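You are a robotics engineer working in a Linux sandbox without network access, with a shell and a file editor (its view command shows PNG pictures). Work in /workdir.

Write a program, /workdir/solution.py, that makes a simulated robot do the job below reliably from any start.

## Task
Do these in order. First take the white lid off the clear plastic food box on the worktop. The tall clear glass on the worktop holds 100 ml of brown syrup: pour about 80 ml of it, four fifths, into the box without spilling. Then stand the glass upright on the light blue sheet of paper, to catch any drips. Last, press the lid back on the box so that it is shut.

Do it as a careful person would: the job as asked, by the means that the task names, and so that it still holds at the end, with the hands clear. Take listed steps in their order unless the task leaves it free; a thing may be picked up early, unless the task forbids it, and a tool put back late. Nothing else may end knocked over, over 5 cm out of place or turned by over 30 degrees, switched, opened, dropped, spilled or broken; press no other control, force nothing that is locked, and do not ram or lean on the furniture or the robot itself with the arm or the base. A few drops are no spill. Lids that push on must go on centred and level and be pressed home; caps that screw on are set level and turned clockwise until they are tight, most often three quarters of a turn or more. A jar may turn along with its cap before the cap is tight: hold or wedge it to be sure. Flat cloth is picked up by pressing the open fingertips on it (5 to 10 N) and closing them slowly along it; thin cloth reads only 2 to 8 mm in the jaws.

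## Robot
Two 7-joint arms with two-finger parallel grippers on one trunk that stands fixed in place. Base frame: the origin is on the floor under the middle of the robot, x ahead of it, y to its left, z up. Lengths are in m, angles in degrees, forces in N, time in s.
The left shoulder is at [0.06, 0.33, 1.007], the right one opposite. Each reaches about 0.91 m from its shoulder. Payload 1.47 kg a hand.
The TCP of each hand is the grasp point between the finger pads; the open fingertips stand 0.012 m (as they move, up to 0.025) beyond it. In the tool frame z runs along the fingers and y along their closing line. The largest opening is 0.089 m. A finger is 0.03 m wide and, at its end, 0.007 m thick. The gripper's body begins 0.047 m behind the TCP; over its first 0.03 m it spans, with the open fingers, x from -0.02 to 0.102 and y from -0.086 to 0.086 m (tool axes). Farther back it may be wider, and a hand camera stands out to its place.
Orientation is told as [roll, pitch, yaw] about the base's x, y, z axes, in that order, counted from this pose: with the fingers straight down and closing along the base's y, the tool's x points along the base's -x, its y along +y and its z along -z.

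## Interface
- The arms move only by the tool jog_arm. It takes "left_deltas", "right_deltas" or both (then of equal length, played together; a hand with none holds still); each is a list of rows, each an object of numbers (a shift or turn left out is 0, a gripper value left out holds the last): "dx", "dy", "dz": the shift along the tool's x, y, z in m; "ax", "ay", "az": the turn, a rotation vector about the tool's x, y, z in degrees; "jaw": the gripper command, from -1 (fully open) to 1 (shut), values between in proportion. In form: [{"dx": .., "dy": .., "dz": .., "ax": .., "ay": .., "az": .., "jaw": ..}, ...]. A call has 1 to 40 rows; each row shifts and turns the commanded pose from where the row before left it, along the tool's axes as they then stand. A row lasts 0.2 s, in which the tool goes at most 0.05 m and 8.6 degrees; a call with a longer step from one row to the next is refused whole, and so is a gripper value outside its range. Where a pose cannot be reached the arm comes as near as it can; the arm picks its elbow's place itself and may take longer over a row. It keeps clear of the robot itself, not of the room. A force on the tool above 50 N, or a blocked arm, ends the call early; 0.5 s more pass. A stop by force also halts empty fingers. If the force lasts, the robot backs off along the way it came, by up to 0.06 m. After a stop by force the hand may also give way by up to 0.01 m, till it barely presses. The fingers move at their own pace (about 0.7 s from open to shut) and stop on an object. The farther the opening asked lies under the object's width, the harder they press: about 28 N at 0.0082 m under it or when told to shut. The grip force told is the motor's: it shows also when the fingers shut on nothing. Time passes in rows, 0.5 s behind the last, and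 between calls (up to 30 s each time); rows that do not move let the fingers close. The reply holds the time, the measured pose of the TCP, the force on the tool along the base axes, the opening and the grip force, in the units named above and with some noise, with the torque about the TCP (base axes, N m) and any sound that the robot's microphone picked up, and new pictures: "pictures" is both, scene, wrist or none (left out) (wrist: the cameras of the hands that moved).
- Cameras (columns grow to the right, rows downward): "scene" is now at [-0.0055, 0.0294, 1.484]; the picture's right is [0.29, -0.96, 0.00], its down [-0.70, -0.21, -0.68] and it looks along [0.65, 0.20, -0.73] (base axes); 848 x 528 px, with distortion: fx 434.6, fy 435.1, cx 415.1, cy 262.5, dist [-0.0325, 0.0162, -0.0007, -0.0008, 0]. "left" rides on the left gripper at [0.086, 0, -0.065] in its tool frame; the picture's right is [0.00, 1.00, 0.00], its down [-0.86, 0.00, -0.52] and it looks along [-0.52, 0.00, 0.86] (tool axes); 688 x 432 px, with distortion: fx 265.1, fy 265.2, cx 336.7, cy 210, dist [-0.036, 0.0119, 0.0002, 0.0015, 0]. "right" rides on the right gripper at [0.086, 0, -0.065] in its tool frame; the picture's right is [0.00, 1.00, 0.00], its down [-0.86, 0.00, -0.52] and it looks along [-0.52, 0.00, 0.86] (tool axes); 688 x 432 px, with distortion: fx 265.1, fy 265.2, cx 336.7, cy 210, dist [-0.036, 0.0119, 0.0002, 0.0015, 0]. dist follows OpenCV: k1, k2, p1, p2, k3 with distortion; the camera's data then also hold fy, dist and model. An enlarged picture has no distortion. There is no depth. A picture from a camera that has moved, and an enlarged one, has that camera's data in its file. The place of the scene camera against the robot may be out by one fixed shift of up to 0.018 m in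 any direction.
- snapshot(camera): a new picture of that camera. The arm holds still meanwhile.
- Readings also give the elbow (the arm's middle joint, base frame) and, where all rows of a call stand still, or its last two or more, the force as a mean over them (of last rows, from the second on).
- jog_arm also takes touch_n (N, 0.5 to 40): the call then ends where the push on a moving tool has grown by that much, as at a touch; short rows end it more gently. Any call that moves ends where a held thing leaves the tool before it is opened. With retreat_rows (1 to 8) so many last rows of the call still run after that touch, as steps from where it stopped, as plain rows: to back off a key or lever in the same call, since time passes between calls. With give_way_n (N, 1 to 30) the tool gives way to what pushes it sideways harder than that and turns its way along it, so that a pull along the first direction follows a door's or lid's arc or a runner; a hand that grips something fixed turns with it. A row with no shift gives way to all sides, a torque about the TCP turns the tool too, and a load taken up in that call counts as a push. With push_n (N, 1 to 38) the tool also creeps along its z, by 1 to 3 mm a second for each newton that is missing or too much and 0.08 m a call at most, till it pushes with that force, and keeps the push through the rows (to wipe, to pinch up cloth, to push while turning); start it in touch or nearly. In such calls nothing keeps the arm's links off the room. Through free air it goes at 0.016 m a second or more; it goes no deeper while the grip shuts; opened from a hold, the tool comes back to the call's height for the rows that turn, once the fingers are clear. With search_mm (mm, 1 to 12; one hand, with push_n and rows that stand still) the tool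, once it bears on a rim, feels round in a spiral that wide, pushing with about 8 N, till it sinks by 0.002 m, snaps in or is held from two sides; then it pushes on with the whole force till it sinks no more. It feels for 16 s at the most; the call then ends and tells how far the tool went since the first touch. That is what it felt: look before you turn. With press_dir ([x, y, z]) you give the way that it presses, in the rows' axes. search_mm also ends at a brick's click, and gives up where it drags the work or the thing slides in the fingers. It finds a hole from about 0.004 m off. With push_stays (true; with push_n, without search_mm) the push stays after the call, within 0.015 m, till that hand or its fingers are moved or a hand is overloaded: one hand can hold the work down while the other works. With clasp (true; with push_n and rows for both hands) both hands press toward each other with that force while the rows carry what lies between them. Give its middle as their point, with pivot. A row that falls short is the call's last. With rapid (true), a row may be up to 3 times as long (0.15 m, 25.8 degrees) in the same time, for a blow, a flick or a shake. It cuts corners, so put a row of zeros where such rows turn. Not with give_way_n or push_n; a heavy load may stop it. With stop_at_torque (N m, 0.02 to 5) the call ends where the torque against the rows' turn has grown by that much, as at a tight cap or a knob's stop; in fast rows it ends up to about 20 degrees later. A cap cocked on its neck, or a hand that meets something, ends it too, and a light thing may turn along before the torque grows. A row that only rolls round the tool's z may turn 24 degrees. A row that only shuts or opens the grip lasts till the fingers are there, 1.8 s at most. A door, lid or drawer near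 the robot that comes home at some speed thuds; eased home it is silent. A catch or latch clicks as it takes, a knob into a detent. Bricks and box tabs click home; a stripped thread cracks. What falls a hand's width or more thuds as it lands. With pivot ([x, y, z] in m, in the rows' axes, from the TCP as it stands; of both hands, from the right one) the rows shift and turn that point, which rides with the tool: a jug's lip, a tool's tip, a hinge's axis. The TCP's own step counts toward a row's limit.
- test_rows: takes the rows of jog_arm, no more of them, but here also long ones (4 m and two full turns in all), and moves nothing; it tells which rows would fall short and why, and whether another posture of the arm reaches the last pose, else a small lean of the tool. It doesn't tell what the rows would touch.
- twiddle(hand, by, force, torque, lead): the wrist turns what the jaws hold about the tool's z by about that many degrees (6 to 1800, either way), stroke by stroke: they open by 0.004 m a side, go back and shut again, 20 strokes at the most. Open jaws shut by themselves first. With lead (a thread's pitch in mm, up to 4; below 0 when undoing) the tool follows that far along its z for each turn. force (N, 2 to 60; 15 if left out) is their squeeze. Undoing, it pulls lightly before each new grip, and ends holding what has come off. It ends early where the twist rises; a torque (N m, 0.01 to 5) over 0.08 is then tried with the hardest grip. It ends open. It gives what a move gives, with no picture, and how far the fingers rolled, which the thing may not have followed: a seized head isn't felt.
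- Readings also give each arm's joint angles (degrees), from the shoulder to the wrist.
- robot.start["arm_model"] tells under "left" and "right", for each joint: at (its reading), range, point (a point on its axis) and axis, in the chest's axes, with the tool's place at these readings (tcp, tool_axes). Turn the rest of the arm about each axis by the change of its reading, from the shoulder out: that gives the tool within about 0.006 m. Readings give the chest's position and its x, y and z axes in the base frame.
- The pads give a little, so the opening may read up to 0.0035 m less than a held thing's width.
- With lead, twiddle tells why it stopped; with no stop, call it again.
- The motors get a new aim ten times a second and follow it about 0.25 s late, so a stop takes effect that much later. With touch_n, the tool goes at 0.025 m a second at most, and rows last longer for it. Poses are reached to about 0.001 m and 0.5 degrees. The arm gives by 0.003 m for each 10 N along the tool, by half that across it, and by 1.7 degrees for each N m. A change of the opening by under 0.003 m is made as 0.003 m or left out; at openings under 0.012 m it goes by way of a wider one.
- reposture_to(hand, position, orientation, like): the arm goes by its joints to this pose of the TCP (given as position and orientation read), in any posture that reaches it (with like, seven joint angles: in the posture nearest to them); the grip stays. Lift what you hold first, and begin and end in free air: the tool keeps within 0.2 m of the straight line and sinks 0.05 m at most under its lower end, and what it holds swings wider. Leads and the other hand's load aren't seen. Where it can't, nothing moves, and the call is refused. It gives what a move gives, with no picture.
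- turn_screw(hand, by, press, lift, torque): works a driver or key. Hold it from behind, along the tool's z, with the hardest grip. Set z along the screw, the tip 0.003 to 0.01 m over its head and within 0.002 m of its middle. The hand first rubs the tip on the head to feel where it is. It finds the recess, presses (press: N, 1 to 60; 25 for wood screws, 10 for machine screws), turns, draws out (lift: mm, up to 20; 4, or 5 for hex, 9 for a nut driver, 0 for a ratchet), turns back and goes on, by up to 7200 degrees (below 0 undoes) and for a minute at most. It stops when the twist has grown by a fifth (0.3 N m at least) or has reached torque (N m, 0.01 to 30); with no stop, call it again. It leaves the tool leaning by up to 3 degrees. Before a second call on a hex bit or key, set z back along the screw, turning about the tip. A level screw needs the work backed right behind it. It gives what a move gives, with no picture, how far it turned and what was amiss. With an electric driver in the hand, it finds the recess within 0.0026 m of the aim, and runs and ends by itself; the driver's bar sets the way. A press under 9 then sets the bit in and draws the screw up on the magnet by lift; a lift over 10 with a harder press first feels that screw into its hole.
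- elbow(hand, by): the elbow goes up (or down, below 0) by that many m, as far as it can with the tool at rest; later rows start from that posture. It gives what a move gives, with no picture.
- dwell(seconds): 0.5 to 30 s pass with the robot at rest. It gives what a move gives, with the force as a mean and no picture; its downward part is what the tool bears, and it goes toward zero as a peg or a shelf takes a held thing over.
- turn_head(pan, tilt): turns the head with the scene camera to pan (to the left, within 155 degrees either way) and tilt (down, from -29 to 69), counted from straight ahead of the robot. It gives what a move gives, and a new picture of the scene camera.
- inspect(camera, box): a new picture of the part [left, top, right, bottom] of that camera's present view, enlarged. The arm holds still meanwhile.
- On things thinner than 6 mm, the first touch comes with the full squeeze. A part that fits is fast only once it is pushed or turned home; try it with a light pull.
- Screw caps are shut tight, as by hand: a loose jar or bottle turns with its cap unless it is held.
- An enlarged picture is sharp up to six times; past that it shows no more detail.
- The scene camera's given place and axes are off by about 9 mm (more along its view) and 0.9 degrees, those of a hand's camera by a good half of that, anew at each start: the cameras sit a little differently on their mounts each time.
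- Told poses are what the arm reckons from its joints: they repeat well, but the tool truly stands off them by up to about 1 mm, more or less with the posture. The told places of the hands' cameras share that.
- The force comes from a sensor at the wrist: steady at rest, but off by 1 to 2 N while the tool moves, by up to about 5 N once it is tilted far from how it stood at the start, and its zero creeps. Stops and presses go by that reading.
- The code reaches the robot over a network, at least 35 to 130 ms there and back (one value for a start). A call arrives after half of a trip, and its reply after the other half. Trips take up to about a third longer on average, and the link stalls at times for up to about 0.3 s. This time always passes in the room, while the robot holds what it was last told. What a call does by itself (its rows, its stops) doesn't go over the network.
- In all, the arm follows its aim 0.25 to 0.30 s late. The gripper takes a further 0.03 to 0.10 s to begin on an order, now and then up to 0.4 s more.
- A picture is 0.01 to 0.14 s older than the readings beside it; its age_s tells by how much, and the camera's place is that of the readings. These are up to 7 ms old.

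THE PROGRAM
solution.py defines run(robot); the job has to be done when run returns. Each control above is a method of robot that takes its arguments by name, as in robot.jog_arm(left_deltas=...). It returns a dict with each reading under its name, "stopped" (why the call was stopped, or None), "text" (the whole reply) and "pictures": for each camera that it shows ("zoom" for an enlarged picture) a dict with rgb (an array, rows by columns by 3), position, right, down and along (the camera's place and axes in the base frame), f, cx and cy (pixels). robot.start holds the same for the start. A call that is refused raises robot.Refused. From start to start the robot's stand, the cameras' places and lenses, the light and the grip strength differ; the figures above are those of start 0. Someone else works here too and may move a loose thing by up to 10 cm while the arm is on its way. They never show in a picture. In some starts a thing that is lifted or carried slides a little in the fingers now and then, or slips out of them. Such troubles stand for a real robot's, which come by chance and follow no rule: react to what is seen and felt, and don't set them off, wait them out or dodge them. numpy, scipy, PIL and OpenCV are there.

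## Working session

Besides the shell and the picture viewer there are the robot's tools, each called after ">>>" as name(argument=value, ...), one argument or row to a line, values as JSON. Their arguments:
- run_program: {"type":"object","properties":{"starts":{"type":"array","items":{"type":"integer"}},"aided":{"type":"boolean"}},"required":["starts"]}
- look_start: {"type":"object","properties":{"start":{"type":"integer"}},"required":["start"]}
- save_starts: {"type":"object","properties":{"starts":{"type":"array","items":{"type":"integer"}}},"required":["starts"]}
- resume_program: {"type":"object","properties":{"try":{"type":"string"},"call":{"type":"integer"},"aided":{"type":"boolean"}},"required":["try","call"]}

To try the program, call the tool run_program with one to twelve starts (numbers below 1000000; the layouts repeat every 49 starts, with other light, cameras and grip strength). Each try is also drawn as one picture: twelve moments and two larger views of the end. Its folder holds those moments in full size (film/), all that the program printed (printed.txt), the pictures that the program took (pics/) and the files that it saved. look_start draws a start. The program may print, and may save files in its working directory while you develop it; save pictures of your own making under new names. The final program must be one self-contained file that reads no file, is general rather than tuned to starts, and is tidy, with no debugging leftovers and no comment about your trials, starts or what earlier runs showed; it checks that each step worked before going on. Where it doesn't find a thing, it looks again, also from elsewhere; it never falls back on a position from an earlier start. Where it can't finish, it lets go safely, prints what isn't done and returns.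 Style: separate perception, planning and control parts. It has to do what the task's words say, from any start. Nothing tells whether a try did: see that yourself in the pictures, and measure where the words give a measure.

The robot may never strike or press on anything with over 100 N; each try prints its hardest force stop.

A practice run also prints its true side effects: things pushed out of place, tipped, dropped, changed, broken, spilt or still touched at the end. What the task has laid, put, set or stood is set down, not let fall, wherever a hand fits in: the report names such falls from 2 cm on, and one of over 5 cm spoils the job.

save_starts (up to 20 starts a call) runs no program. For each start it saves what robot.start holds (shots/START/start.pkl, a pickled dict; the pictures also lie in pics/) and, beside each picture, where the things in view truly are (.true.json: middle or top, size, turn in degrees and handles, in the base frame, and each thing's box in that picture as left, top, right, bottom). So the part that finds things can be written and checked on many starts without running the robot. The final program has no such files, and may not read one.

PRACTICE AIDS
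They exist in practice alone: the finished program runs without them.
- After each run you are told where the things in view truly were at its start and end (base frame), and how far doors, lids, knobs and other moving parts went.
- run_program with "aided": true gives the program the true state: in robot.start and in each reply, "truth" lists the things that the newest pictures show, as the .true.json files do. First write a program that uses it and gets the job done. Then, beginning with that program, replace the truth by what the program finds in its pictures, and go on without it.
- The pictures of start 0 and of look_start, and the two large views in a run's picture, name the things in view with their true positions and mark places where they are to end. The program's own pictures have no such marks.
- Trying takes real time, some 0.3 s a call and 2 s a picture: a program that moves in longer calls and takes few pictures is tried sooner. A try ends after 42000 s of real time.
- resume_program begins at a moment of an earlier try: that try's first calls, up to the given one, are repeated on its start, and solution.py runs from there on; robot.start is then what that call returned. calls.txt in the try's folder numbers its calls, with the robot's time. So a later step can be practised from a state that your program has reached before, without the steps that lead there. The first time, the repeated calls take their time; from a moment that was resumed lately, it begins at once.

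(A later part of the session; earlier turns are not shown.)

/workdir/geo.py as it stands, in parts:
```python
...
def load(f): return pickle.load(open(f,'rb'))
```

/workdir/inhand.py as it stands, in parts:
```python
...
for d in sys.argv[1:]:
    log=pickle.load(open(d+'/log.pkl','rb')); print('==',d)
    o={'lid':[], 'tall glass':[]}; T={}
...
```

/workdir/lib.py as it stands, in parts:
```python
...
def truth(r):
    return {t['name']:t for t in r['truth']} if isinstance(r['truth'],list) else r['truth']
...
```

```bash
cd /workdir && cat > lm.py <<'EOF'
import sys
from lib import *
log=pickle.load(open(sys.argv[1]+'/log.pkl','rb')); cols=int(sys.argv[2]); W=int(sys.argv[3])
ims=[]
for k in sys.argv[4:]:
    tag,cam=k.split(':')
    e=[e for e in log if e['tag']==tag and e['cam']==cam][0]
    im=e['pic']['rgb'][...,::-1]; im=cv2.resize(im,(W,int(W*.625)),interpolation=cv2.INTER_AREA).copy()
    cv2.putText(im,k,(4,14),0,.5,(0,0,255),1); ims.append(im)
while len(ims)%cols: ims.append(ims[0]*0)
cv2.imwrite('/tmp/m.png',np.vstack([np.hstack(ims[i:i+cols]) for i in range(0,len(ims),cols)]))
EOF
python lm.py runs/023_start6 3 600 start:left start:right mid:scene mid:left mid:right hover:scene hover:left hover:right pre:left pre:right gripped:left lifted:left; python - <<'EOF'
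import pickle
log=pickle.load(open('/workdir/runs/023_start6/log.pkl','rb'))
for e in log[4:9]:
    print(e['tag'],e['cam'],{k:(v.shape if k=='rgb' else v) for k,v in e['pic'].items()},e.get('keys'))
EOF
```

```text
mid right {'position': array([ 0.4739, -0.1963,  1.2751]), 'right': array([ 0.417 , -0.9089,  0.0045]), 'down': array([-0.9068, -0.4164, -0.0666]), 'along': array([ 0.0624,  0.0237, -0.9978]), 'f': 265.1, 'cx': 336.7, 'cy': 210.0, 'fy': 265.2, 'dist': array([-0.036 ,  0.0119,  0.0002,  0.0015,  0.    ]), 'model': 'radial', 'age_s': 0.04, 'rgb': (432, 688, 3)} ['stopped', 'text', 'taken', 'truth', 'pictures']
mid left {'position': array([0.4756, 0.2751, 1.2744]), 'right': array([-4.237e-01, -9.059e-01,  3.000e-04]), 'down': array([-0.9041,  0.4229, -0.0623]), 'along': array([ 0.0563, -0.0267, -0.998 ]), 'f': 265.1, 'cx': 336.7, 'cy': 210.0, 'fy': 265.2, 'dist': array([-0.036 ,  0.0119,  0.0002,  0.0015,  0.    ]), 'model': 'radial', 'age_s': 0.043, 'rgb': (432, 688, 3)} ['stopped', 'text', 'taken', 'truth', 'pictures']
mid scene {'position': array([6.0000e-04, 8.8000e-03, 1.4872e+00]), 'right': array([ 0.0864, -0.9963,  0.    ]), 'down': array([-0.7053, -0.0612, -0.7063]), 'along': array([ 0.7037,  0.0611, -0.7079]), 'f': 383.1, 'cx': 415.1, 'cy': 262.5, 'fy': 383.5, 'dist': array([-0.0325,  0.0162, -0.0007, -0.0008,  0.    ]), 'model': 'radial', 'age_s': 0.045, 'rgb': (528, 848, 3)} ['stopped', 'text', 'taken', 'truth', 'pictures']
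mid zoom {'position': array([7.0000e-04, 8.9000e-03, 1.4872e+00]), 'right': array([ 0.0864, -0.9963,  0.    ]), 'down': array([-0.7053, -0.0612, -0.7063]), 'along': array([ 0.7037,  0.061 , -0.7079]), 'f': 1901.5, 'cx': 429.1, 'cy': 176.1, 'age_s': 0.035, 'rgb': (527, 848, 3)} None
hover left {'position': array([0.464 , 0.268 , 1.1784]), 'right': array([-1.e+00,  3.e-04,  6.e-04]), 'down': array([-1.000e-04,  8.495e-01, -5.276e-01]), 'along': array([-6.000e-04, -5.276e-01, -8.495e-01]), 'f': 265.1, 'cx': 336.7, 'cy': 210.0, 'fy': 265.2, 'dist': array([-0.036 ,  0.0119,  0.0002,  0.0015,  0.    ]), 'model': 'radial', 'age_s': 0.037, 'rgb': (432, 688, 3)} ['stopped', 'text', 'taken', 'truth', 'pictures']
```

View /tmp/m.png

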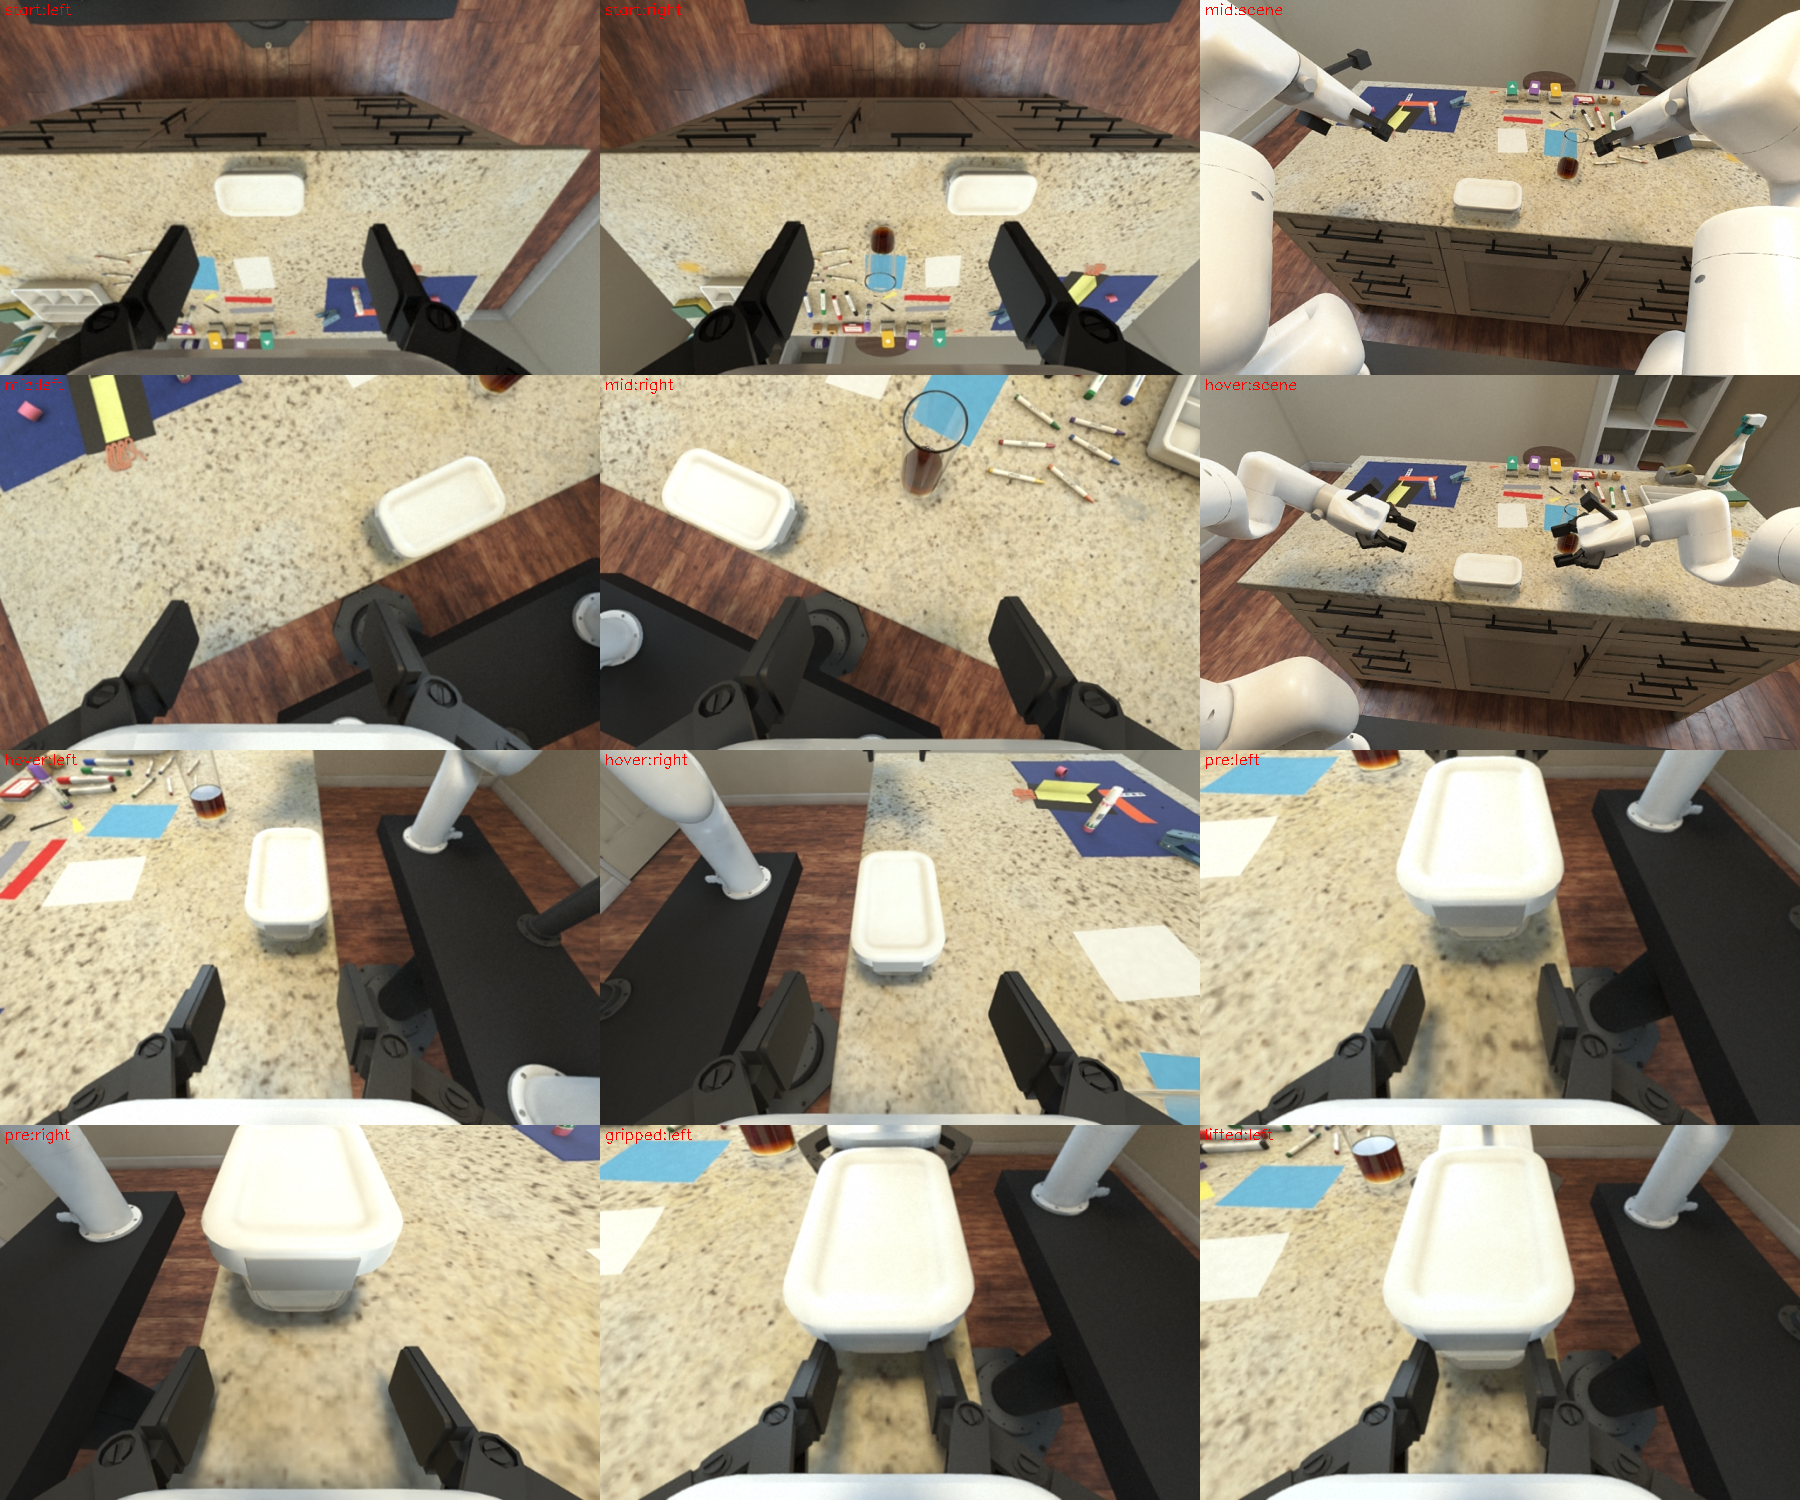

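```bash
cd /workdir && python lm.py runs/023_start1 3 600 open:zoom open:right open:left ghover:right gpre:right glift:right gpour:right gover:right gover:zoom lover:zoom lon:zoom lfree:left
```

```text
(no output)
```

View /tmp/m.png

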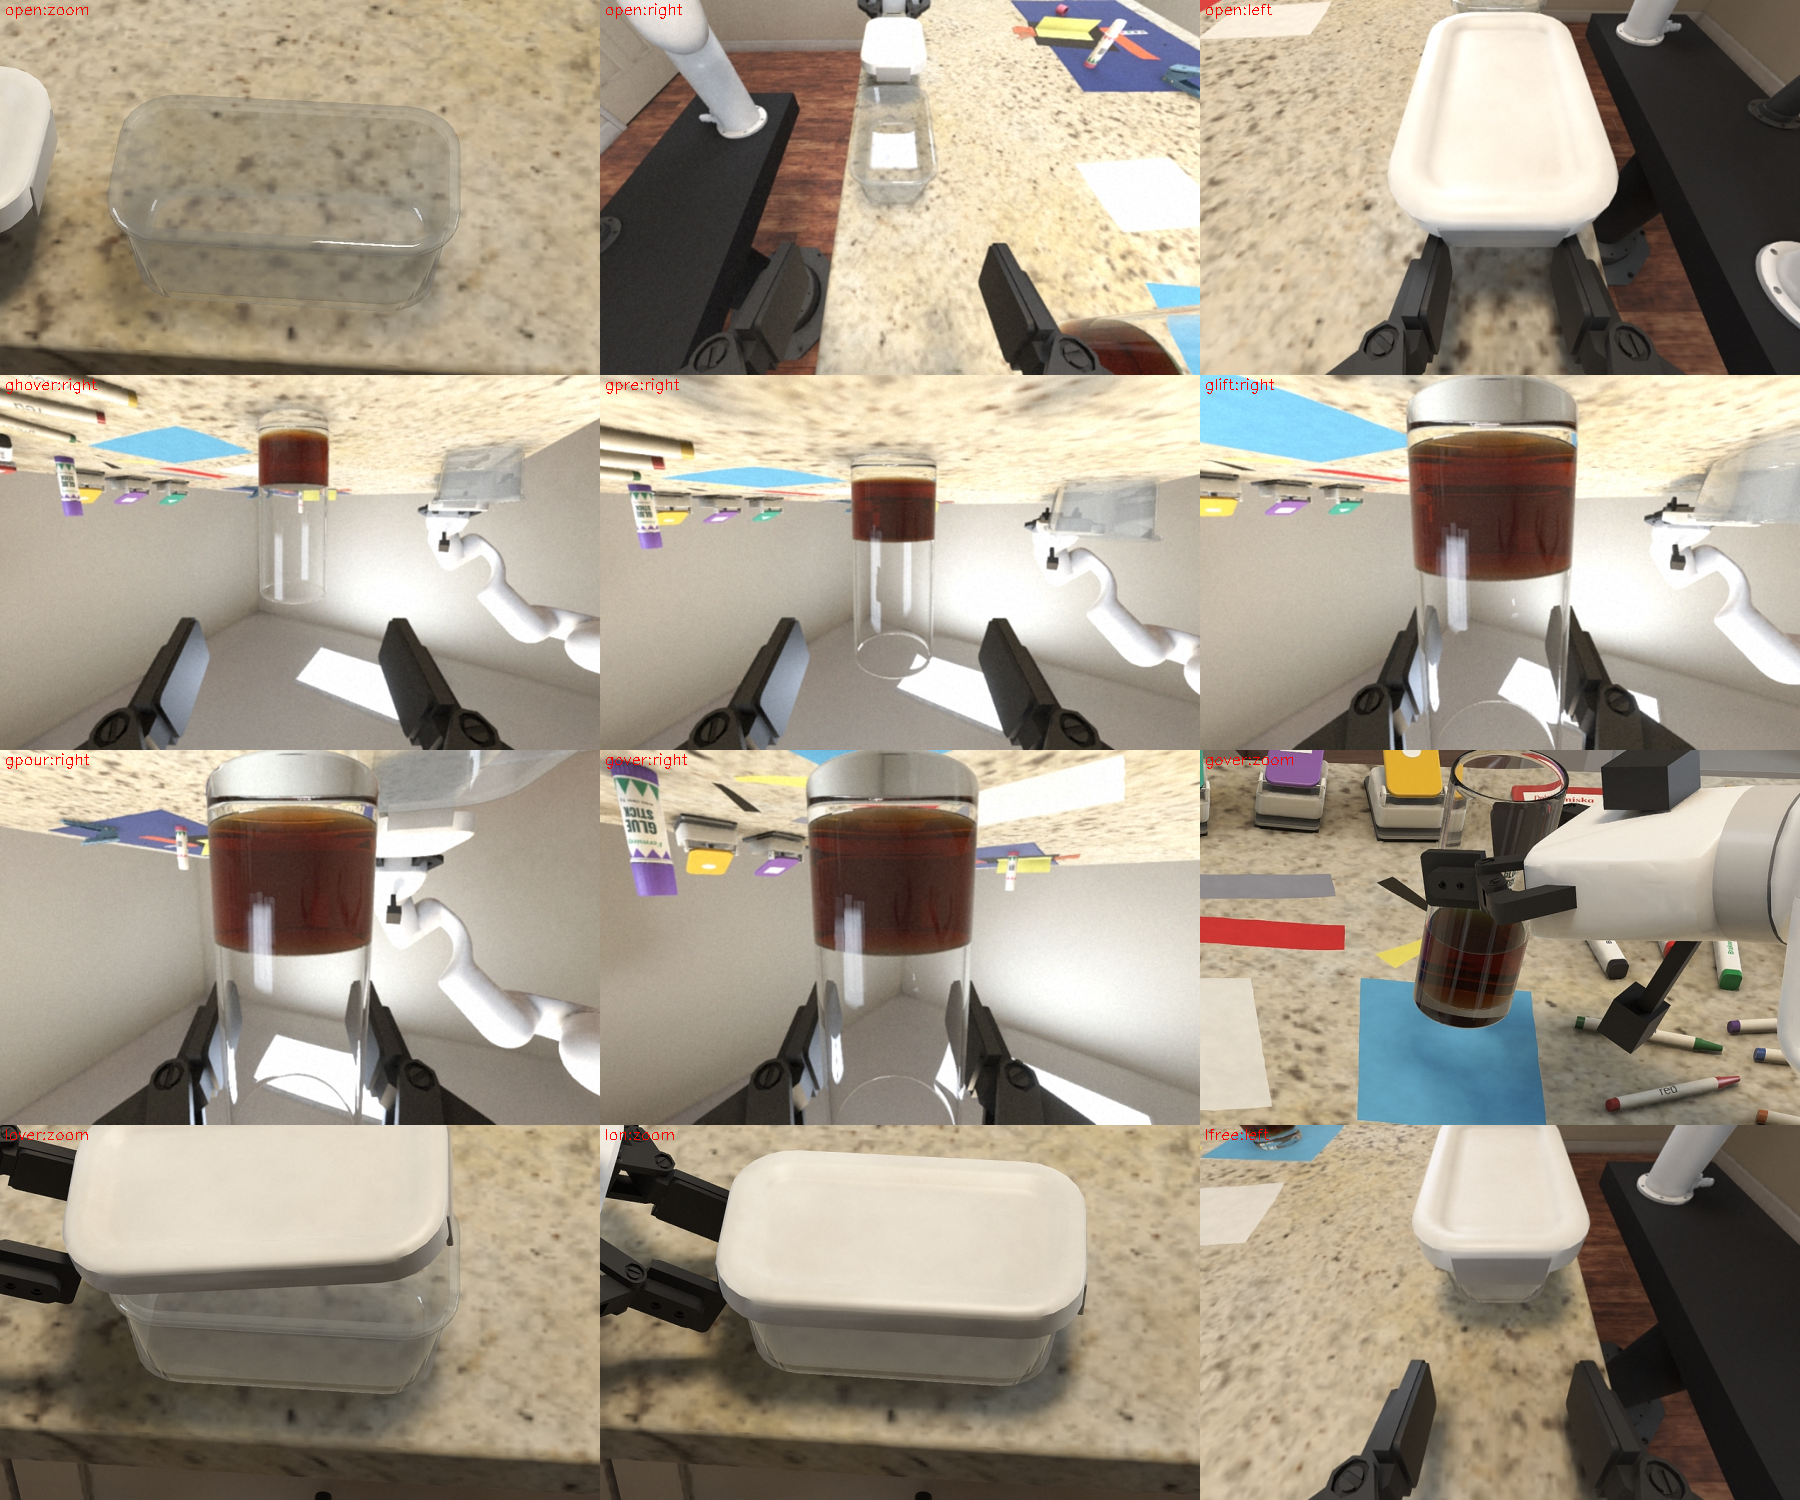

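```bash
mkdir -p /workdir/src && cd /workdir/src && cat > a_head.py <<'EOF'
"""Take the lid off the food box, pour four fifths of the syrup into it, stand the glass on
the blue paper and press the lid back on.

The file has four parts: geometry, perception (what is where), planning (which poses do the
job) and control (moving the arms and carrying out the steps). Lengths are in m, angles in
degrees and forces in N.
"""
import itertools
from dataclasses import dataclass

import cv2
import numpy as np
from scipy import ndimage, optimize
from scipy.spatial import ConvexHull
from scipy.spatial.transform import Rotation


class Trouble(Exception):
    """A step cannot be finished."""


# ======================================================================================
# Geometry
# ======================================================================================

X, Y, Z = np.eye(3)


def unit(vector):
    return np.asarray(vector, float) / np.linalg.norm(vector)


def turn(axis, degrees):
    return Rotation.from_rotvec(unit(axis) * degrees, degrees=True).as_matrix()


def heading(azimuth):
    return turn(Z, azimuth) @ X


@dataclass(frozen=True)
class Pose:
    """A place and its axes. `a @ b` chains two poses, `a(points)` maps points out of a."""
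    place: np.ndarray
    axes: np.ndarray

    @staticmethod
    def upright(place, yaw=0.0):
        return Pose(np.asarray(place, float), turn(Z, yaw))

    def __matmul__(self, other):
        return Pose(self(other.place), self.axes @ other.axes)

    def __call__(self, points):
        return np.asarray(points, float) @ self.axes.T + self.place

    def inverse(self):
        return Pose(-self.place @ self.axes, self.axes.T)

    def shifted(self, shift):
        return Pose(self.place + shift, self.axes)

    def turned(self, axis, degrees, about):
        rotation = turn(axis, degrees)
        return Pose(about + rotation @ (self.place - about), rotation @ self.axes)

    def nudged(self, step):
        """Moved by a small step along and about its own axes: x, y, z, rotation vector (rad)."""
        return self @ Pose(np.asarray(step[:3]), Rotation.from_rotvec(step[3:]).as_matrix())

    def toward(self, other, share):
        swing = Rotation.from_matrix(self.axes.T @ other.axes).as_rotvec()
        return Pose(self.place + share * (other.place - self.place),
                    self.axes @ Rotation.from_rotvec(share * swing).as_matrix())

    def distance(self, other):
        return float(np.linalg.norm(self.place - other.place))

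    def angle(self, other):
        return float(np.degrees(Rotation.from_matrix(self.axes.T @ other.axes).magnitude()))

    @property
    def yaw(self):
        return float(np.degrees(np.arctan2(self.axes[1, 0] - self.axes[0, 1],
                                           self.axes[0, 0] + self.axes[1, 1])))

    @property
    def tilt(self):
        return float(np.degrees(np.arccos(np.clip(self.axes[2, 2], -1, 1))))


EOF
cat > c_cam.py <<'EOF'
# ======================================================================================
# Perception: cameras and their calibration
# ======================================================================================

class View:
    """A picture with its lens and its camera's pose (axes: right, down, along)."""

    def __init__(self, camera, picture):
        self.camera = camera
        self.rgb = np.asarray(picture["rgb"])
        self.focal = np.array([picture["f"], picture.get("fy", picture["f"])], float)
        self.middle = np.array([picture["cx"], picture["cy"]], float)
        self.distortion = np.asarray(picture.get("dist", np.zeros(5)), float)
        self.told = Pose(np.asarray(picture["position"], float), Rotation.from_matrix(
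            np.column_stack([picture[k] for k in ("right", "down", "along")])).as_matrix())
        self.pose = self.told

    def _distort(self, flat):
        k1, k2, p1, p2, k3 = self.distortion
        x, y = flat[..., 0], flat[..., 1]
        r = x * x + y * y
        gain = 1 + r * (k1 + r * (k2 + r * k3))
        return np.stack([x * gain + 2 * p1 * x * y + p2 * (r + 2 * x * x),
                         y * gain + 2 * p2 * x * y + p1 * (r + 2 * y * y)], -1)

    def project(self, points):
        local = self.pose.inverse()(points)
        flat = np.clip(local[..., :2] / np.maximum(local[..., 2:], 1e-4), -3, 3)
        return self._distort(flat) * self.focal + self.middle

    def bearings(self, pixels):
        """The rays of pixels in the camera's axes, scaled to depth one."""
        seen = (np.asarray(pixels, float) - self.middle) / self.focal
        flat = seen.copy()
        for _ in range(6):
            flat += seen - self._distort(flat)
        return np.concatenate([flat, np.ones_like(flat[..., :1])], -1)

    def rays(self, pixels):
        return self.bearings(pixels) @ self.pose.axes.T

    def on_plane(self, pixels, height):
        return meet_plane(self.pose, self.bearings(pixels), height)

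    def contains(self, pixels, margin=0):
        size = np.array(self.rgb.shape[1::-1])
        return np.all((pixels >= margin) & (pixels <= size - 1 - margin), axis=-1)

    def pixel_size(self, points):
        return np.linalg.norm(points - self.pose.place, axis=-1) / self.focal[0]


def meet_plane(pose, bearings, height):
    rays = bearings @ pose.axes.T
    return pose.place + rays * ((height - pose.place[2]) / rays[..., 2:])


def sample(image, pixels):
    pixels = pixels.astype(np.float32)
    return cv2.remap(image, pixels[..., 0], pixels[..., 1], cv2.INTER_LINEAR,
                     borderMode=cv2.BORDER_REPLICATE)


def level_grid(centre, half_sizes, step):
    """Points on the level plane through centre; rows run along x and columns along y."""
    xs, ys = (centre[i] + np.arange(-half_sizes[i], half_sizes[i], step) for i in (0, 1))
    return np.stack(np.broadcast_arrays(xs[:, None], ys[None, :], centre[2]), -1)


def peak_offset(before, top, after):
    return 0.5 * (before - after) / np.minimum(before - 2 * top + after, -1e-9)


def nearest_to_rays(origins, rays):
    """The point closest to all rays (first axis), and its largest distance from one."""
    rays = rays / np.linalg.norm(rays, axis=-1, keepdims=True)
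    across = np.eye(3) - rays[..., :, None] * rays[..., None, :]
    pull = np.einsum("n...ij,nj->...i", across, origins)
    point = np.linalg.solve(across.sum(0) + 1e-9 * np.eye(3), pull[..., None])[..., 0]
    misses = [np.linalg.norm(np.einsum("...ij,...j->...i", a, point - o), axis=-1)
              for a, o in zip(across, origins)]
    return point, np.max(misses, axis=0)


def rough_worktop(first, second):
    """A point on the level surface that two views see most of, or None."""
    sift = cv2.SIFT_create(contrastThreshold=0.015)
    (spots_a, marks_a), (spots_b, marks_b) = (
        sift.detectAndCompute(cv2.cvtColor(v.rgb, cv2.COLOR_RGB2GRAY), None)
        for v in (first, second))
    if min(len(spots_a), len(spots_b)) < 20:
        return None
    pairs = [(spots_a[m.queryIdx].pt, spots_b[m.trainIdx].pt)
             for m, n in cv2.BFMatcher().knnMatch(marks_a, marks_b, k=2)
             if m.distance < 0.85 * n.distance]
    if len(pairs) < 12:
        return None
    pixels_a, pixels_b = np.array(pairs).transpose(1, 0, 2)
    points, miss = nearest_to_rays(np.array([first.pose.place, second.pose.place]),
                                   np.array([first.rays(pixels_a), second.rays(pixels_b)]))
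    points = points[(miss < 0.015) & (points[:, 2] > 0.4) & (points[:, 2] < first.pose.place[2] - 0.15)]
    if len(points) < 12:
        return None
    level = np.abs(points[:, 2, None] - points[:, 2]) < 0.015
    best = level[level.sum(1).argmax()]
    return np.median(points[best], axis=0) if best.sum() >= 10 else None


def speckle_map(view, grid):
    """The fine texture that a view shows on a level grid, and where it shows any."""
    pixels = view.project(grid)
    grey = sample(cv2.cvtColor(view.rgb, cv2.COLOR_RGB2GRAY).astype(np.float32), pixels)
    grey = np.log(grey + 10)
    fine = cv2.GaussianBlur(grey, (0, 0), 0.9) - cv2.GaussianBlur(grey, (0, 0), 3.5)
    strength = np.sqrt(cv2.GaussianBlur(fine * fine, (0, 0), 4))
    steep = unit_rows(view.pose.place - grid)[..., 2]
    return fine / (strength + 0.01), view.contains(pixels, 3) & (steep > 0.4)


def unit_rows(vectors):
    return vectors / np.linalg.norm(vectors, axis=-1, keepdims=True)


def match_speckles(map_a, map_b, reach, half=14):
    """Grid cells of one speckle map, and where the other one shows the same patches."""
    (fine_a, seen_a), (fine_b, seen_b) = map_a, map_b
    border = half + reach
    usable = ndimage.minimum_filter(seen_a & seen_b, 2 * half + 1)
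    cells, twins = [], []
    for i in range(border, usable.shape[0] - border, 20):
        for j in range(border, usable.shape[1] - border, 20):
            if not usable[i, j]:
                continue
            score = cv2.matchTemplate(
                fine_b[i - border:i + border + 1, j - border:j + border + 1],
                fine_a[i - half:i + half + 1, j - half:j + half + 1], cv2.TM_CCOEFF_NORMED)
            r, c = np.unravel_index(score.argmax(), score.shape)
            if score[r, c] < 0.65 or min(r, c) < 1 or max(r, c) > 2 * reach - 1:
                continue
            rivals = score.copy()
            rivals[max(r - 3, 0):r + 4, max(c - 3, 0):c + 4] = 0
            if rivals.max() < score[r, c] - 0.2:
                cells.append((i, j))
                twins.append((i - reach + r + peak_offset(*score[r - 1:r + 2, c]),
                              j - reach + c + peak_offset(*score[r, c - 1:c + 2])))
    return np.array(cells, float).reshape(-1, 2), np.array(twins, float).reshape(-1, 2)


class Calibration:
    """The worktop's height and how each camera sits on its mount.

    Both come from making all views agree about the speckles of the worktop.
    """

    MOUNT_SPREAD = {"left": [0.003] * 3 + [0.006] * 3, "right": [0.003] * 3 + [0.006] * 3,
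                    "scene": [0.012] * 3 + [0.012] * 3}
    POSE_SPREAD = [0.0004] * 3 + [0.0012] * 3

    def __init__(self, height):
        self.height = height
        self.mounts = {camera: np.zeros(6) for camera in self.MOUNT_SPREAD}

    def correct(self, view):
        view.pose = view.told.nudged(self.mounts[view.camera])
        return view

    def refine(self, views, centre, rounds):
        """Adjust to the views; rounds holds (cell size, search reach in cells) for each pass.

        Returns how many matched patches tie each camera to the others.
        """
        for view in views:
            self.correct(view)
        for step, reach in rounds:
            grid = level_grid([centre[0], centre[1], self.height], (0.25, 0.42), step)
            maps = [speckle_map(view, grid) for view in views]
            ties = []
            for a, b in itertools.combinations(range(len(views)), 2):
                found = match_speckles(maps[a], maps[b], reach)
                if len(found[0]) >= 6:
                    keep = np.linspace(0, len(found[0]) - 1, min(len(found[0]), 70)).astype(int)
                    spots = (grid[0, 0] + np.pad(cells[keep] * step, ((0, 0), (0, 1)))
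                             for cells in found)
                    ties.append((a, b, *(views[i].bearings(views[i].project(s))
                                         for i, s in zip((a, b), spots))))
            if ties:
                self._adjust(views, ties)
        support = dict.fromkeys(self.mounts, 0)
        for a, b, bearings, _ in ties:
            if views[a].camera != views[b].camera:
                support[views[a].camera] += len(bearings)
                support[views[b].camera] += len(bearings)
        return support

    def _adjust(self, views, ties):
        cameras = list(self.mounts)
        spread = np.array([self.MOUNT_SPREAD[c] for c in cameras] + [self.POSE_SPREAD] * len(views))
        spread[len(cameras):][[v.camera == "scene" for v in views]] *= 0.3

        def poses(values):
            steps = values[1:].reshape(-1, 6) * spread
            return [v.told.nudged(steps[cameras.index(v.camera)] + steps[len(cameras) + i])
                    for i, v in enumerate(views)]

        def misfits(values):
            placed, height = poses(values), values[0] / 1000
            return np.concatenate([(meet_plane(placed[a], rays_a, height)
                                    - meet_plane(placed[b], rays_b, height))[:, :2]
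                                   for a, b, rays_a, rays_b in ties])

        values = np.zeros(1 + spread.size)
        values[0] = self.height * 1000
        values[1:1 + 6 * len(cameras)] = (np.array(list(self.mounts.values()))
                                          / spread[:len(cameras)]).ravel()
        prior = np.diag([0.0] + [1.0] * spread.size)
        for _ in range(10):
            miss = misfits(values)
            sizes = np.linalg.norm(miss, axis=1)
            scale = max(2 * np.median(sizes), 0.0004)
            weight = np.repeat(1 / (1 + (sizes / scale) ** 2) ** 2, 2) / 0.0005 ** 2
            slope = np.stack([(misfits(values + 0.01 * e) - miss).ravel() / 0.01
                              for e in np.eye(len(values))], 1)
            values -= np.linalg.solve(slope.T @ (weight[:, None] * slope) + prior,
                                      slope.T @ (weight * miss.ravel()) + prior @ values)
        self.height = values[0] / 1000
        self.mounts = dict(zip(cameras, values[1:].reshape(-1, 6) * spread))
        for view, pose in zip(views, poses(values)):
            view.pose = pose


EOF
cd .. && cat > build.sh <<'EOF'
#!/bin/bash
cd /workdir; cat src/[a-z]_*.py > final.py
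EOF
chmod +x build.sh; ./build.sh; cat > t1.py <<'EOF'
import sys,pickle,time
from final import *
np.set_printoptions(precision=2,suppress=True,linewidth=160)
def getlog(d):
    log=pickle.load(open(d+'/log.pkl','rb'))
    def V(tag,cam):
        e=[e for e in log if e['tag']==tag and e['cam']==cam][0]
        v=View('scene' if cam=='zoom' else cam,e['pic']); v.truth=e['truth']; v.read=e.get('read'); v.tag=tag; return v
    return V
def calib(V,say=True):
    t=time.time()
    p=rough_worktop(V('start','left'),V('start','right'))
    cal=Calibration(p[2])
    L=np.array(V('mid','scene').truth['lid']['centre'])
    views=[V(t,c) for t in('start','mid','hover') for c in('left','right')]+[V('mid','scene'),V('mid','zoom'),V('pre','left'),V('pre','right')]
    s=cal.refine(views,L+[.14,0,0],[(.002,14),(.0015,5)])
    if say:
        print('rough',p,'height',round(cal.height*1000,2),s,round(time.time()-t,1))
        for c,m in cal.mounts.items(): print('  ',c,m[:3]*1000,np.degrees(m[3:]))
    return cal,views
if __name__=='__main__':
    for d in sys.argv[1:]:
        cal,views=calib(getlog(d))
        pickle.dump((cal.height,cal.mounts),open(d+'/cal.pkl','wb'))
        print('   dev',[np.round(v.pose.distance(v.told.nudged(cal.mounts[v.camera]))*1000,1) for v in views],[np.round(v.pose.angle(v.told.nudged(cal.mounts[v.camera])),2) for v in views])
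EOF
python t1.py runs/023_start* | sed 's/np.float64//g'
```

```text
rough [ 0.57 -0.18  0.93] height 913.91 {'left': 1078, 'right': 1024, 'scene': 630} 3.2
   left [0.31 1.87 5.09] [0.05 0.17 0.1 ]
   right [-3.34  2.52 11.34] [-0.37 -0.05  0.01]
   scene [ 5.83 -9.25 10.78] [-0.1  -0.66 -0.23]
   dev [(0.2), (0.7), (0.5), (1.1), (0.1), (0.4), (0.1), (0.1), (0.2), (0.6)] [(0.05), (0.17), (0.04), (0.12), (0.04), (0.08), (0.02), (0.03), (0.03), (0.09)]
rough [ 0.55 -0.21  0.92] height 913.98 {'left': 1122, 'right': 1101, 'scene': 625} 3.4
   left [-3.6  -4.09  8.92] [ 0.34 -0.08 -0.12]
   right [ 0.26 -7.1  -3.29] [-0.16  0.2  -0.07]
   scene [-0.04 -5.16 -7.51] [-1.2   0.68  0.6 ]
   dev [(0.4), (0.2), (0.1), (0.4), (0.2), (0.3), (0.1), (0.1), (0.3), (0.2)] [(0.07), (0.07), (0.07), (0.08), (0.05), (0.05), (0.03), (0.03), (0.05), (0.06)]
rough [ 0.52 -0.17  0.91] height 913.78 {'left': 1110, 'right': 1094, 'scene': 624} 3.7
   left [-3.27 -3.12  1.  ] [-0.18 -0.11 -0.54]
   right [-2.34 -6.19  7.04] [-0.71  0.01 -0.48]
   scene [ 0.73 -0.77 16.31] [-0.91  0.42 -0.16]
   dev [(0.6), (0.7), (0.3), (0.9), (0.2), (0.3), (0.1), (0.1), (0.4), (0.4)] [(0.12), (0.17), (0.14), (0.16), (0.02), (0.1), (0.03), (0.03), (0.03), (0.07)]
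rough [ 0.49 -0.2   0.91] height 913.18 {'left': 1197, 'right': 1170, 'scene': 725} 3.8
   left [-2.13  3.1  -2.18] [ 0.09 -0.06  0.06]
   right [-2.15 -4.49 -1.35] [ 0.19  0.09 -0.03]
   scene [ 2.66 -4.51  0.33] [ 0.46 -0.04 -0.25]
   dev [(0.3), (0.1), (0.5), (0.2), (0.3), (0.2), (0.1), (0.1), (0.4), (0.3)] [(0.11), (0.07), (0.09), (0.08), (0.02), (0.08), (0.03), (0.03), (0.12), (0.04)]
rough [ 0.54 -0.29  0.95] height 913.8 {'left': 1109, 'right': 1088, 'scene': 639} 3.4
   left [-0.31 -0.14  7.48] [-0.34  0.23  0.44]
   right [-7.29 -0.57 -9.85] [ 0.    0.11 -0.34]
   scene [  3.56   8.57 -14.16] [-0.3  -0.53 -0.18]
   dev [(0.5), (0.2), (0.1), (0.4), (0.3), (0.2), (0.1), (0.1), (0.4), (0.5)] [(0.15), (0.09), (0.1), (0.1), (0.07), (0.04), (0.02), (0.02), (0.04), (0.03)]
rough [0.52 0.07 0.92] height 913.72 {'left': 1146, 'right': 1119, 'scene': 685} 3.8
   left [  8.1    1.37 -10.15] [-0.15 -0.19  0.41]
   right [-2.86  3.5  -0.78] [-0.23 -0.13 -0.11]
   scene [11.22  2.18  7.84] [-0.85  0.24 -0.86]
   dev [(0.4), (0.3), (0.2), (0.3), (0.2), (0.2), (0.1), (0.1), (0.3), (0.5)] [(0.09), (0.04), (0.09), (0.05), (0.06), (0.01), (0.03), (0.03), (0.05), (0.03)]
```

```bash
cd /workdir && python - <<'EOF'
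s=open('src/c_cam.py').read()
s=s.replace('''    MOUNT_SPREAD = {"left": [0.003] * 3 + [0.006] * 3, "right": [0.003] * 3 + [0.006] * 3,
                    "scene": [0.012] * 3 + [0.012] * 3}''','''    HAND_SPREAD = [0.004, 0.004, 0.008] + [0.006] * 3
    MOUNT_SPREAD = {"left": HAND_SPREAD, "right": HAND_SPREAD, "scene": [0.015] * 6}''')
open('src/c_cam.py','w').write(s)
EOF
cat > src/d_outline.py <<'EOF'
# ======================================================================================
# Perception: fitting outlines
# ======================================================================================

def rounded_ring(half_x, half_y, radius, z):
    """A level rectangle with round corners, as points in order."""
    corners = []
    for k, (sx, sy) in enumerate([(1, 1), (-1, 1), (-1, -1), (1, -1)]):
        sweep = np.radians(90 * k + np.linspace(0, 90, 8))
        corners.append(np.column_stack([sx * (half_x - radius) + radius * np.cos(sweep),
                                        sy * (half_y - radius) + radius * np.sin(sweep),
                                        np.full(8, z)]))
    return np.concatenate(corners)


def stacked_rings(half_x, half_y, radius, profile):
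    """A convex body from its profile: pairs of (inset, z)."""
    return np.concatenate([rounded_ring(half_x - inset, half_y - inset, radius - inset, z)
                           for inset, z in profile])


def outline(view, pose, parts, spacing):
    """Points of a model (convex parts) that form its silhouette, with their picture normals."""
    hulls = [ConvexHull(view.project(pose(part))) for part in parts]
    points, normals = [], []
    for part, hull in zip(parts, hulls):
        loop = np.append(hull.vertices, hull.vertices[0])
        run = np.append(0, np.cumsum(np.linalg.norm(np.diff(hull.points[loop], axis=0), axis=1)))
        stations = np.arange(0, run[-1], max(spacing, run[-1] / 400))
        spots = np.column_stack([np.interp(stations, run, part[loop, i]) for i in range(3)])
        along = np.diff(hull.points[loop], axis=0)[np.searchsorted(run, stations, "right") - 1]
        pixels = view.project(pose(spots))
        free = view.contains(pixels, 6)
        for other in hulls:
            if other is not hull:
                free &= (pixels @ other.equations[:, :2].T + other.equations[:, 2]).max(1) > 0.5
        points.append(spots[free])
        normals.append(unit_rows(along[free]) @ [[0, -1], [1, 0]])
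    return np.concatenate(points), np.concatenate(normals)


def edge_colours(view):
    """Colour channels in which steps of hue count more than steps of brightness."""
    red, green, blue = np.log(view.rgb.astype(np.float32) + 20).transpose(2, 0, 1)
    return np.dstack([(red + green + blue) / 3, 1.3 * ((red + green) / 2 - blue), red - green])


def nearest_edges(colours, pixels, normals, reach, spacing):
    """How far along each normal the best edge within reach lies, and how strong it is."""
    steps = np.arange(-reach - 4, reach + 4.01, 0.5)
    lines = pixels[:, None] + steps[:, None] * normals[:, None]
    tangents = normals[:, None] @ [[0, 1], [-1, 0]]
    profile = np.mean([sample(colours, lines + share * spacing * tangents)
                       for share in (-0.4, -0.2, 0, 0.2, 0.4)], axis=0)
    profile = ndimage.gaussian_filter1d(profile, 1.3, axis=0)
    change = (ndimage.gaussian_filter1d(profile, 1.6, axis=1, order=1)
              - 0.7 * ndimage.gaussian_filter1d(profile, 5, axis=1, order=1))
    strength = np.linalg.norm(change, axis=2)
    peaks = (strength == ndimage.maximum_filter1d(strength, 3, axis=1)) & (np.abs(steps) <= reach)
    score = peaks * np.sqrt(strength) * np.exp(-0.5 * (steps / reach) ** 2)
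    best = np.clip(score.argmax(1), 1, len(steps) - 2)
    rows = np.arange(len(pixels))
    fine = np.clip(peak_offset(*(strength[rows, best + k] for k in (-1, 0, 1))), -1, 1)
    return steps[best] + 0.5 * fine, strength[rows, best] * peaks[rows, best]


STANDING = np.array([0.01, 0.01, 1e-6, 1e-6, 1e-6, 0.1])
FREE = np.array([0.01, 0.01, 0.01, 0.1, 0.1, 0.1])
FAINTEST_EDGE = 0.004


def fit_outline(views, parts, guess, spread, reach=0.006):
    """Move a model until its silhouette lies on the views' edges.

    spread tells how far it may go in each of its six freedoms. Returns the pose and the share
    of the silhouette that has an edge under it.
    """
    colours = [edge_colours(view) for view in views]
    step, support = np.zeros(6), 0.0
    for span in np.geomspace(reach, 0.0012, 8):
        pose = guess.nudged(step)
        slopes, misses, weights = [], [], []
        for view, colour in zip(views, colours):
            size = view.pixel_size(pose.place)
            spacing = max(4, 0.004 / size)
            points, normals = outline(view, pose, parts, spacing)
            if len(points) < 10:
                continue
            pixels = view.project(pose(points))
            miss, strength = nearest_edges(colour, pixels, normals, max(2.5, span / size), spacing)
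            slopes.append(np.stack([((view.project(guess.nudged(step + 1e-5 * e)(points)) - pixels)
                                     * normals).sum(1) / 1e-5 for e in np.eye(6)], 1) * size)
            misses.append(miss * size)
            weights.append((strength > FAINTEST_EDGE) / max(size, 0.0005) ** 2)
        if not slopes:
            return guess, 0.0
        slope, miss, weight = map(np.concatenate, (slopes, misses, weights))
        change = np.zeros(6)
        for scale in (span, span / 2, span / 3, span / 3):
            trust = weight / (1 + ((miss - slope @ change) / scale) ** 2) ** 2
            change = np.linalg.solve(slope.T @ (trust[:, None] * slope) + np.diag(spread ** -2.0),
                                     slope.T @ (trust * miss) - step / spread ** 2)
        step += change
        support = float(np.mean((weight > 0) & (np.abs(miss - slope @ change) < 0.0007)))
    return guess.nudged(step), support


EOF
./build.sh; python t1.py runs/023_start* | grep height; cat > t2.py <<'EOF'
from t1 import *
def cals(d):
    h,m=pickle.load(open(d+'/cal.pkl','rb')); c=Calibration(h); c.mounts=m; return c
def lidparts(p):
    a,b,r,zb,z1,i2,z2,i3,z3,tw,tb,ty=p/1000
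    body=stacked_rings(b,a,r,[(0,zb),(0,z1),(i2,z2),(i3,z3)])
    tabs=[np.array([(x*tw,s*y,z) for x in(-1,1) for y in(ty,ty-.003) for z in(tb,zb+.004)]) for s in(-1,1)]
    return [body]+tabs
def draw(v,pose,parts,W=600,pad=.12,edges=True):
    pts,n=outline(v,pose,parts,max(4,.004/v.pixel_size(pose.place)))
    px=v.project(pose(pts)); lo=px.min(0);hi=px.max(0); c=(lo+hi)/2; w=max((hi-lo)[0],(hi-lo)[1]/.7)*(1+pad); k=W/w
    M=np.array([[k,0,W/2-k*c[0]],[0,k,W*.35-k*c[1]]])
    im=cv2.warpAffine(v.rgb[...,::-1].copy(),M,(W,int(W*.7)),flags=cv2.INTER_CUBIC)
    for q in px@M[:,:2].T+M[:,2]: cv2.circle(im,tuple(np.round(q*16).astype(int)),14,(0,0,255),-1,cv2.LINE_AA,4)
    return im
def mont(ims,cols,f='/tmp/m.png'):
    ims=list(ims)
    while len(ims)%cols: ims.append(ims[0]*0)
    cv2.imwrite(f,np.vstack([np.hstack(ims[i:i+cols]) for i in range(0,len(ims),cols)]))
def shapefit(data,mk,p,sig,spans=(3,2,2,1.5,1.2,1.2,1,1)):
    p0=p.copy()
    for span in spans:
        S=[];M=[];Wt=[]
        parts=mk(p)
        for v,pose in data:
            size=v.pixel_size(pose.place); sp=max(4,.004/size)
            pts,n=outline(v,pose,parts,sp); px=v.project(pose(pts))
            miss,st=nearest_edges(edge_colours(v),px,n,max(2.5,span/1000/size),sp)
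            # support function derivative of the part owning each point
            sup=lambda P:np.stack([(v.project(pose(q))@n.T).max(0) for q in P])
            s0=sup(parts); own=np.abs(s0-(px*n).sum(1)).argmin(0); r=np.arange(len(px))
            S.append(np.stack([(sup(mk(p+.05*e))-s0)[own,r]/.05 for e in np.eye(len(p))],1)*size*1000); M.append(miss*size*1000); Wt.append((st>FAINTEST_EDGE)/max(size*1000,.5)**2)
        S,M,Wt=map(np.concatenate,(S,M,Wt)); c=np.zeros(len(p))
        for sc in(span,span/2,span/2):
            w=Wt/(1+((M-S@c)/sc)**2)**2*.05
            c=np.linalg.solve(S.T@(w[:,None]*S)+np.diag(1/sig**2),S.T@(w*M)-(p-p0)/sig**2)
        p=p+c
    print(p,'med',np.median(np.abs(M)))
    return p
if __name__=='__main__':
    data=[]
    for d in sys.argv[1:]:
        V=getlog(d); cal,views=calib(V,False)
        L=np.array(views[2].truth['lid']['centre']); L[2]=.914+(cal.height-.914)
        data+=[(v,Pose.upright(L)) for v in views[2:6]+views[7:]]+[(cal.correct(V('pre','zoom')),Pose.upright(L))]
    p=np.array([85,49,27,51,62,1.5,66,5,68,25.5,41,85.2])
    p=shapefit(data,lidparts,p,np.array([1,1,3,1,3,1,1,2,.3,1,1,.5]))
    mont([draw(v,pose,lidparts(p)) for v,pose in data[:8]+data[14:15]],3)
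EOF
python t2.py runs/023_start*
```

```text
rough [ 0.57 -0.18  0.93] height 913.68 {'left': 1078, 'right': 1025, 'scene': 631} 4.2
rough [ 0.55 -0.21  0.92] height 913.92 {'left': 1122, 'right': 1101, 'scene': 625} 4.4
rough [ 0.52 -0.17  0.91] height 913.69 {'left': 1110, 'right': 1094, 'scene': 624} 4.4
rough [ 0.49 -0.2   0.91] height 913.22 {'left': 1197, 'right': 1170, 'scene': 725} 4.6
rough [ 0.54 -0.29  0.95] height 913.83 {'left': 1109, 'right': 1089, 'scene': 640} 4.0
rough [0.52 0.07 0.92] height 913.85 {'left': 1146, 'right': 1119, 'scene': 685} 4.5
[85.08 49.12 30.35 51.15 64.19  0.83 66.38  4.28 68.05 25.14 41.28 85.1 ] med 0.3167728027803479
```

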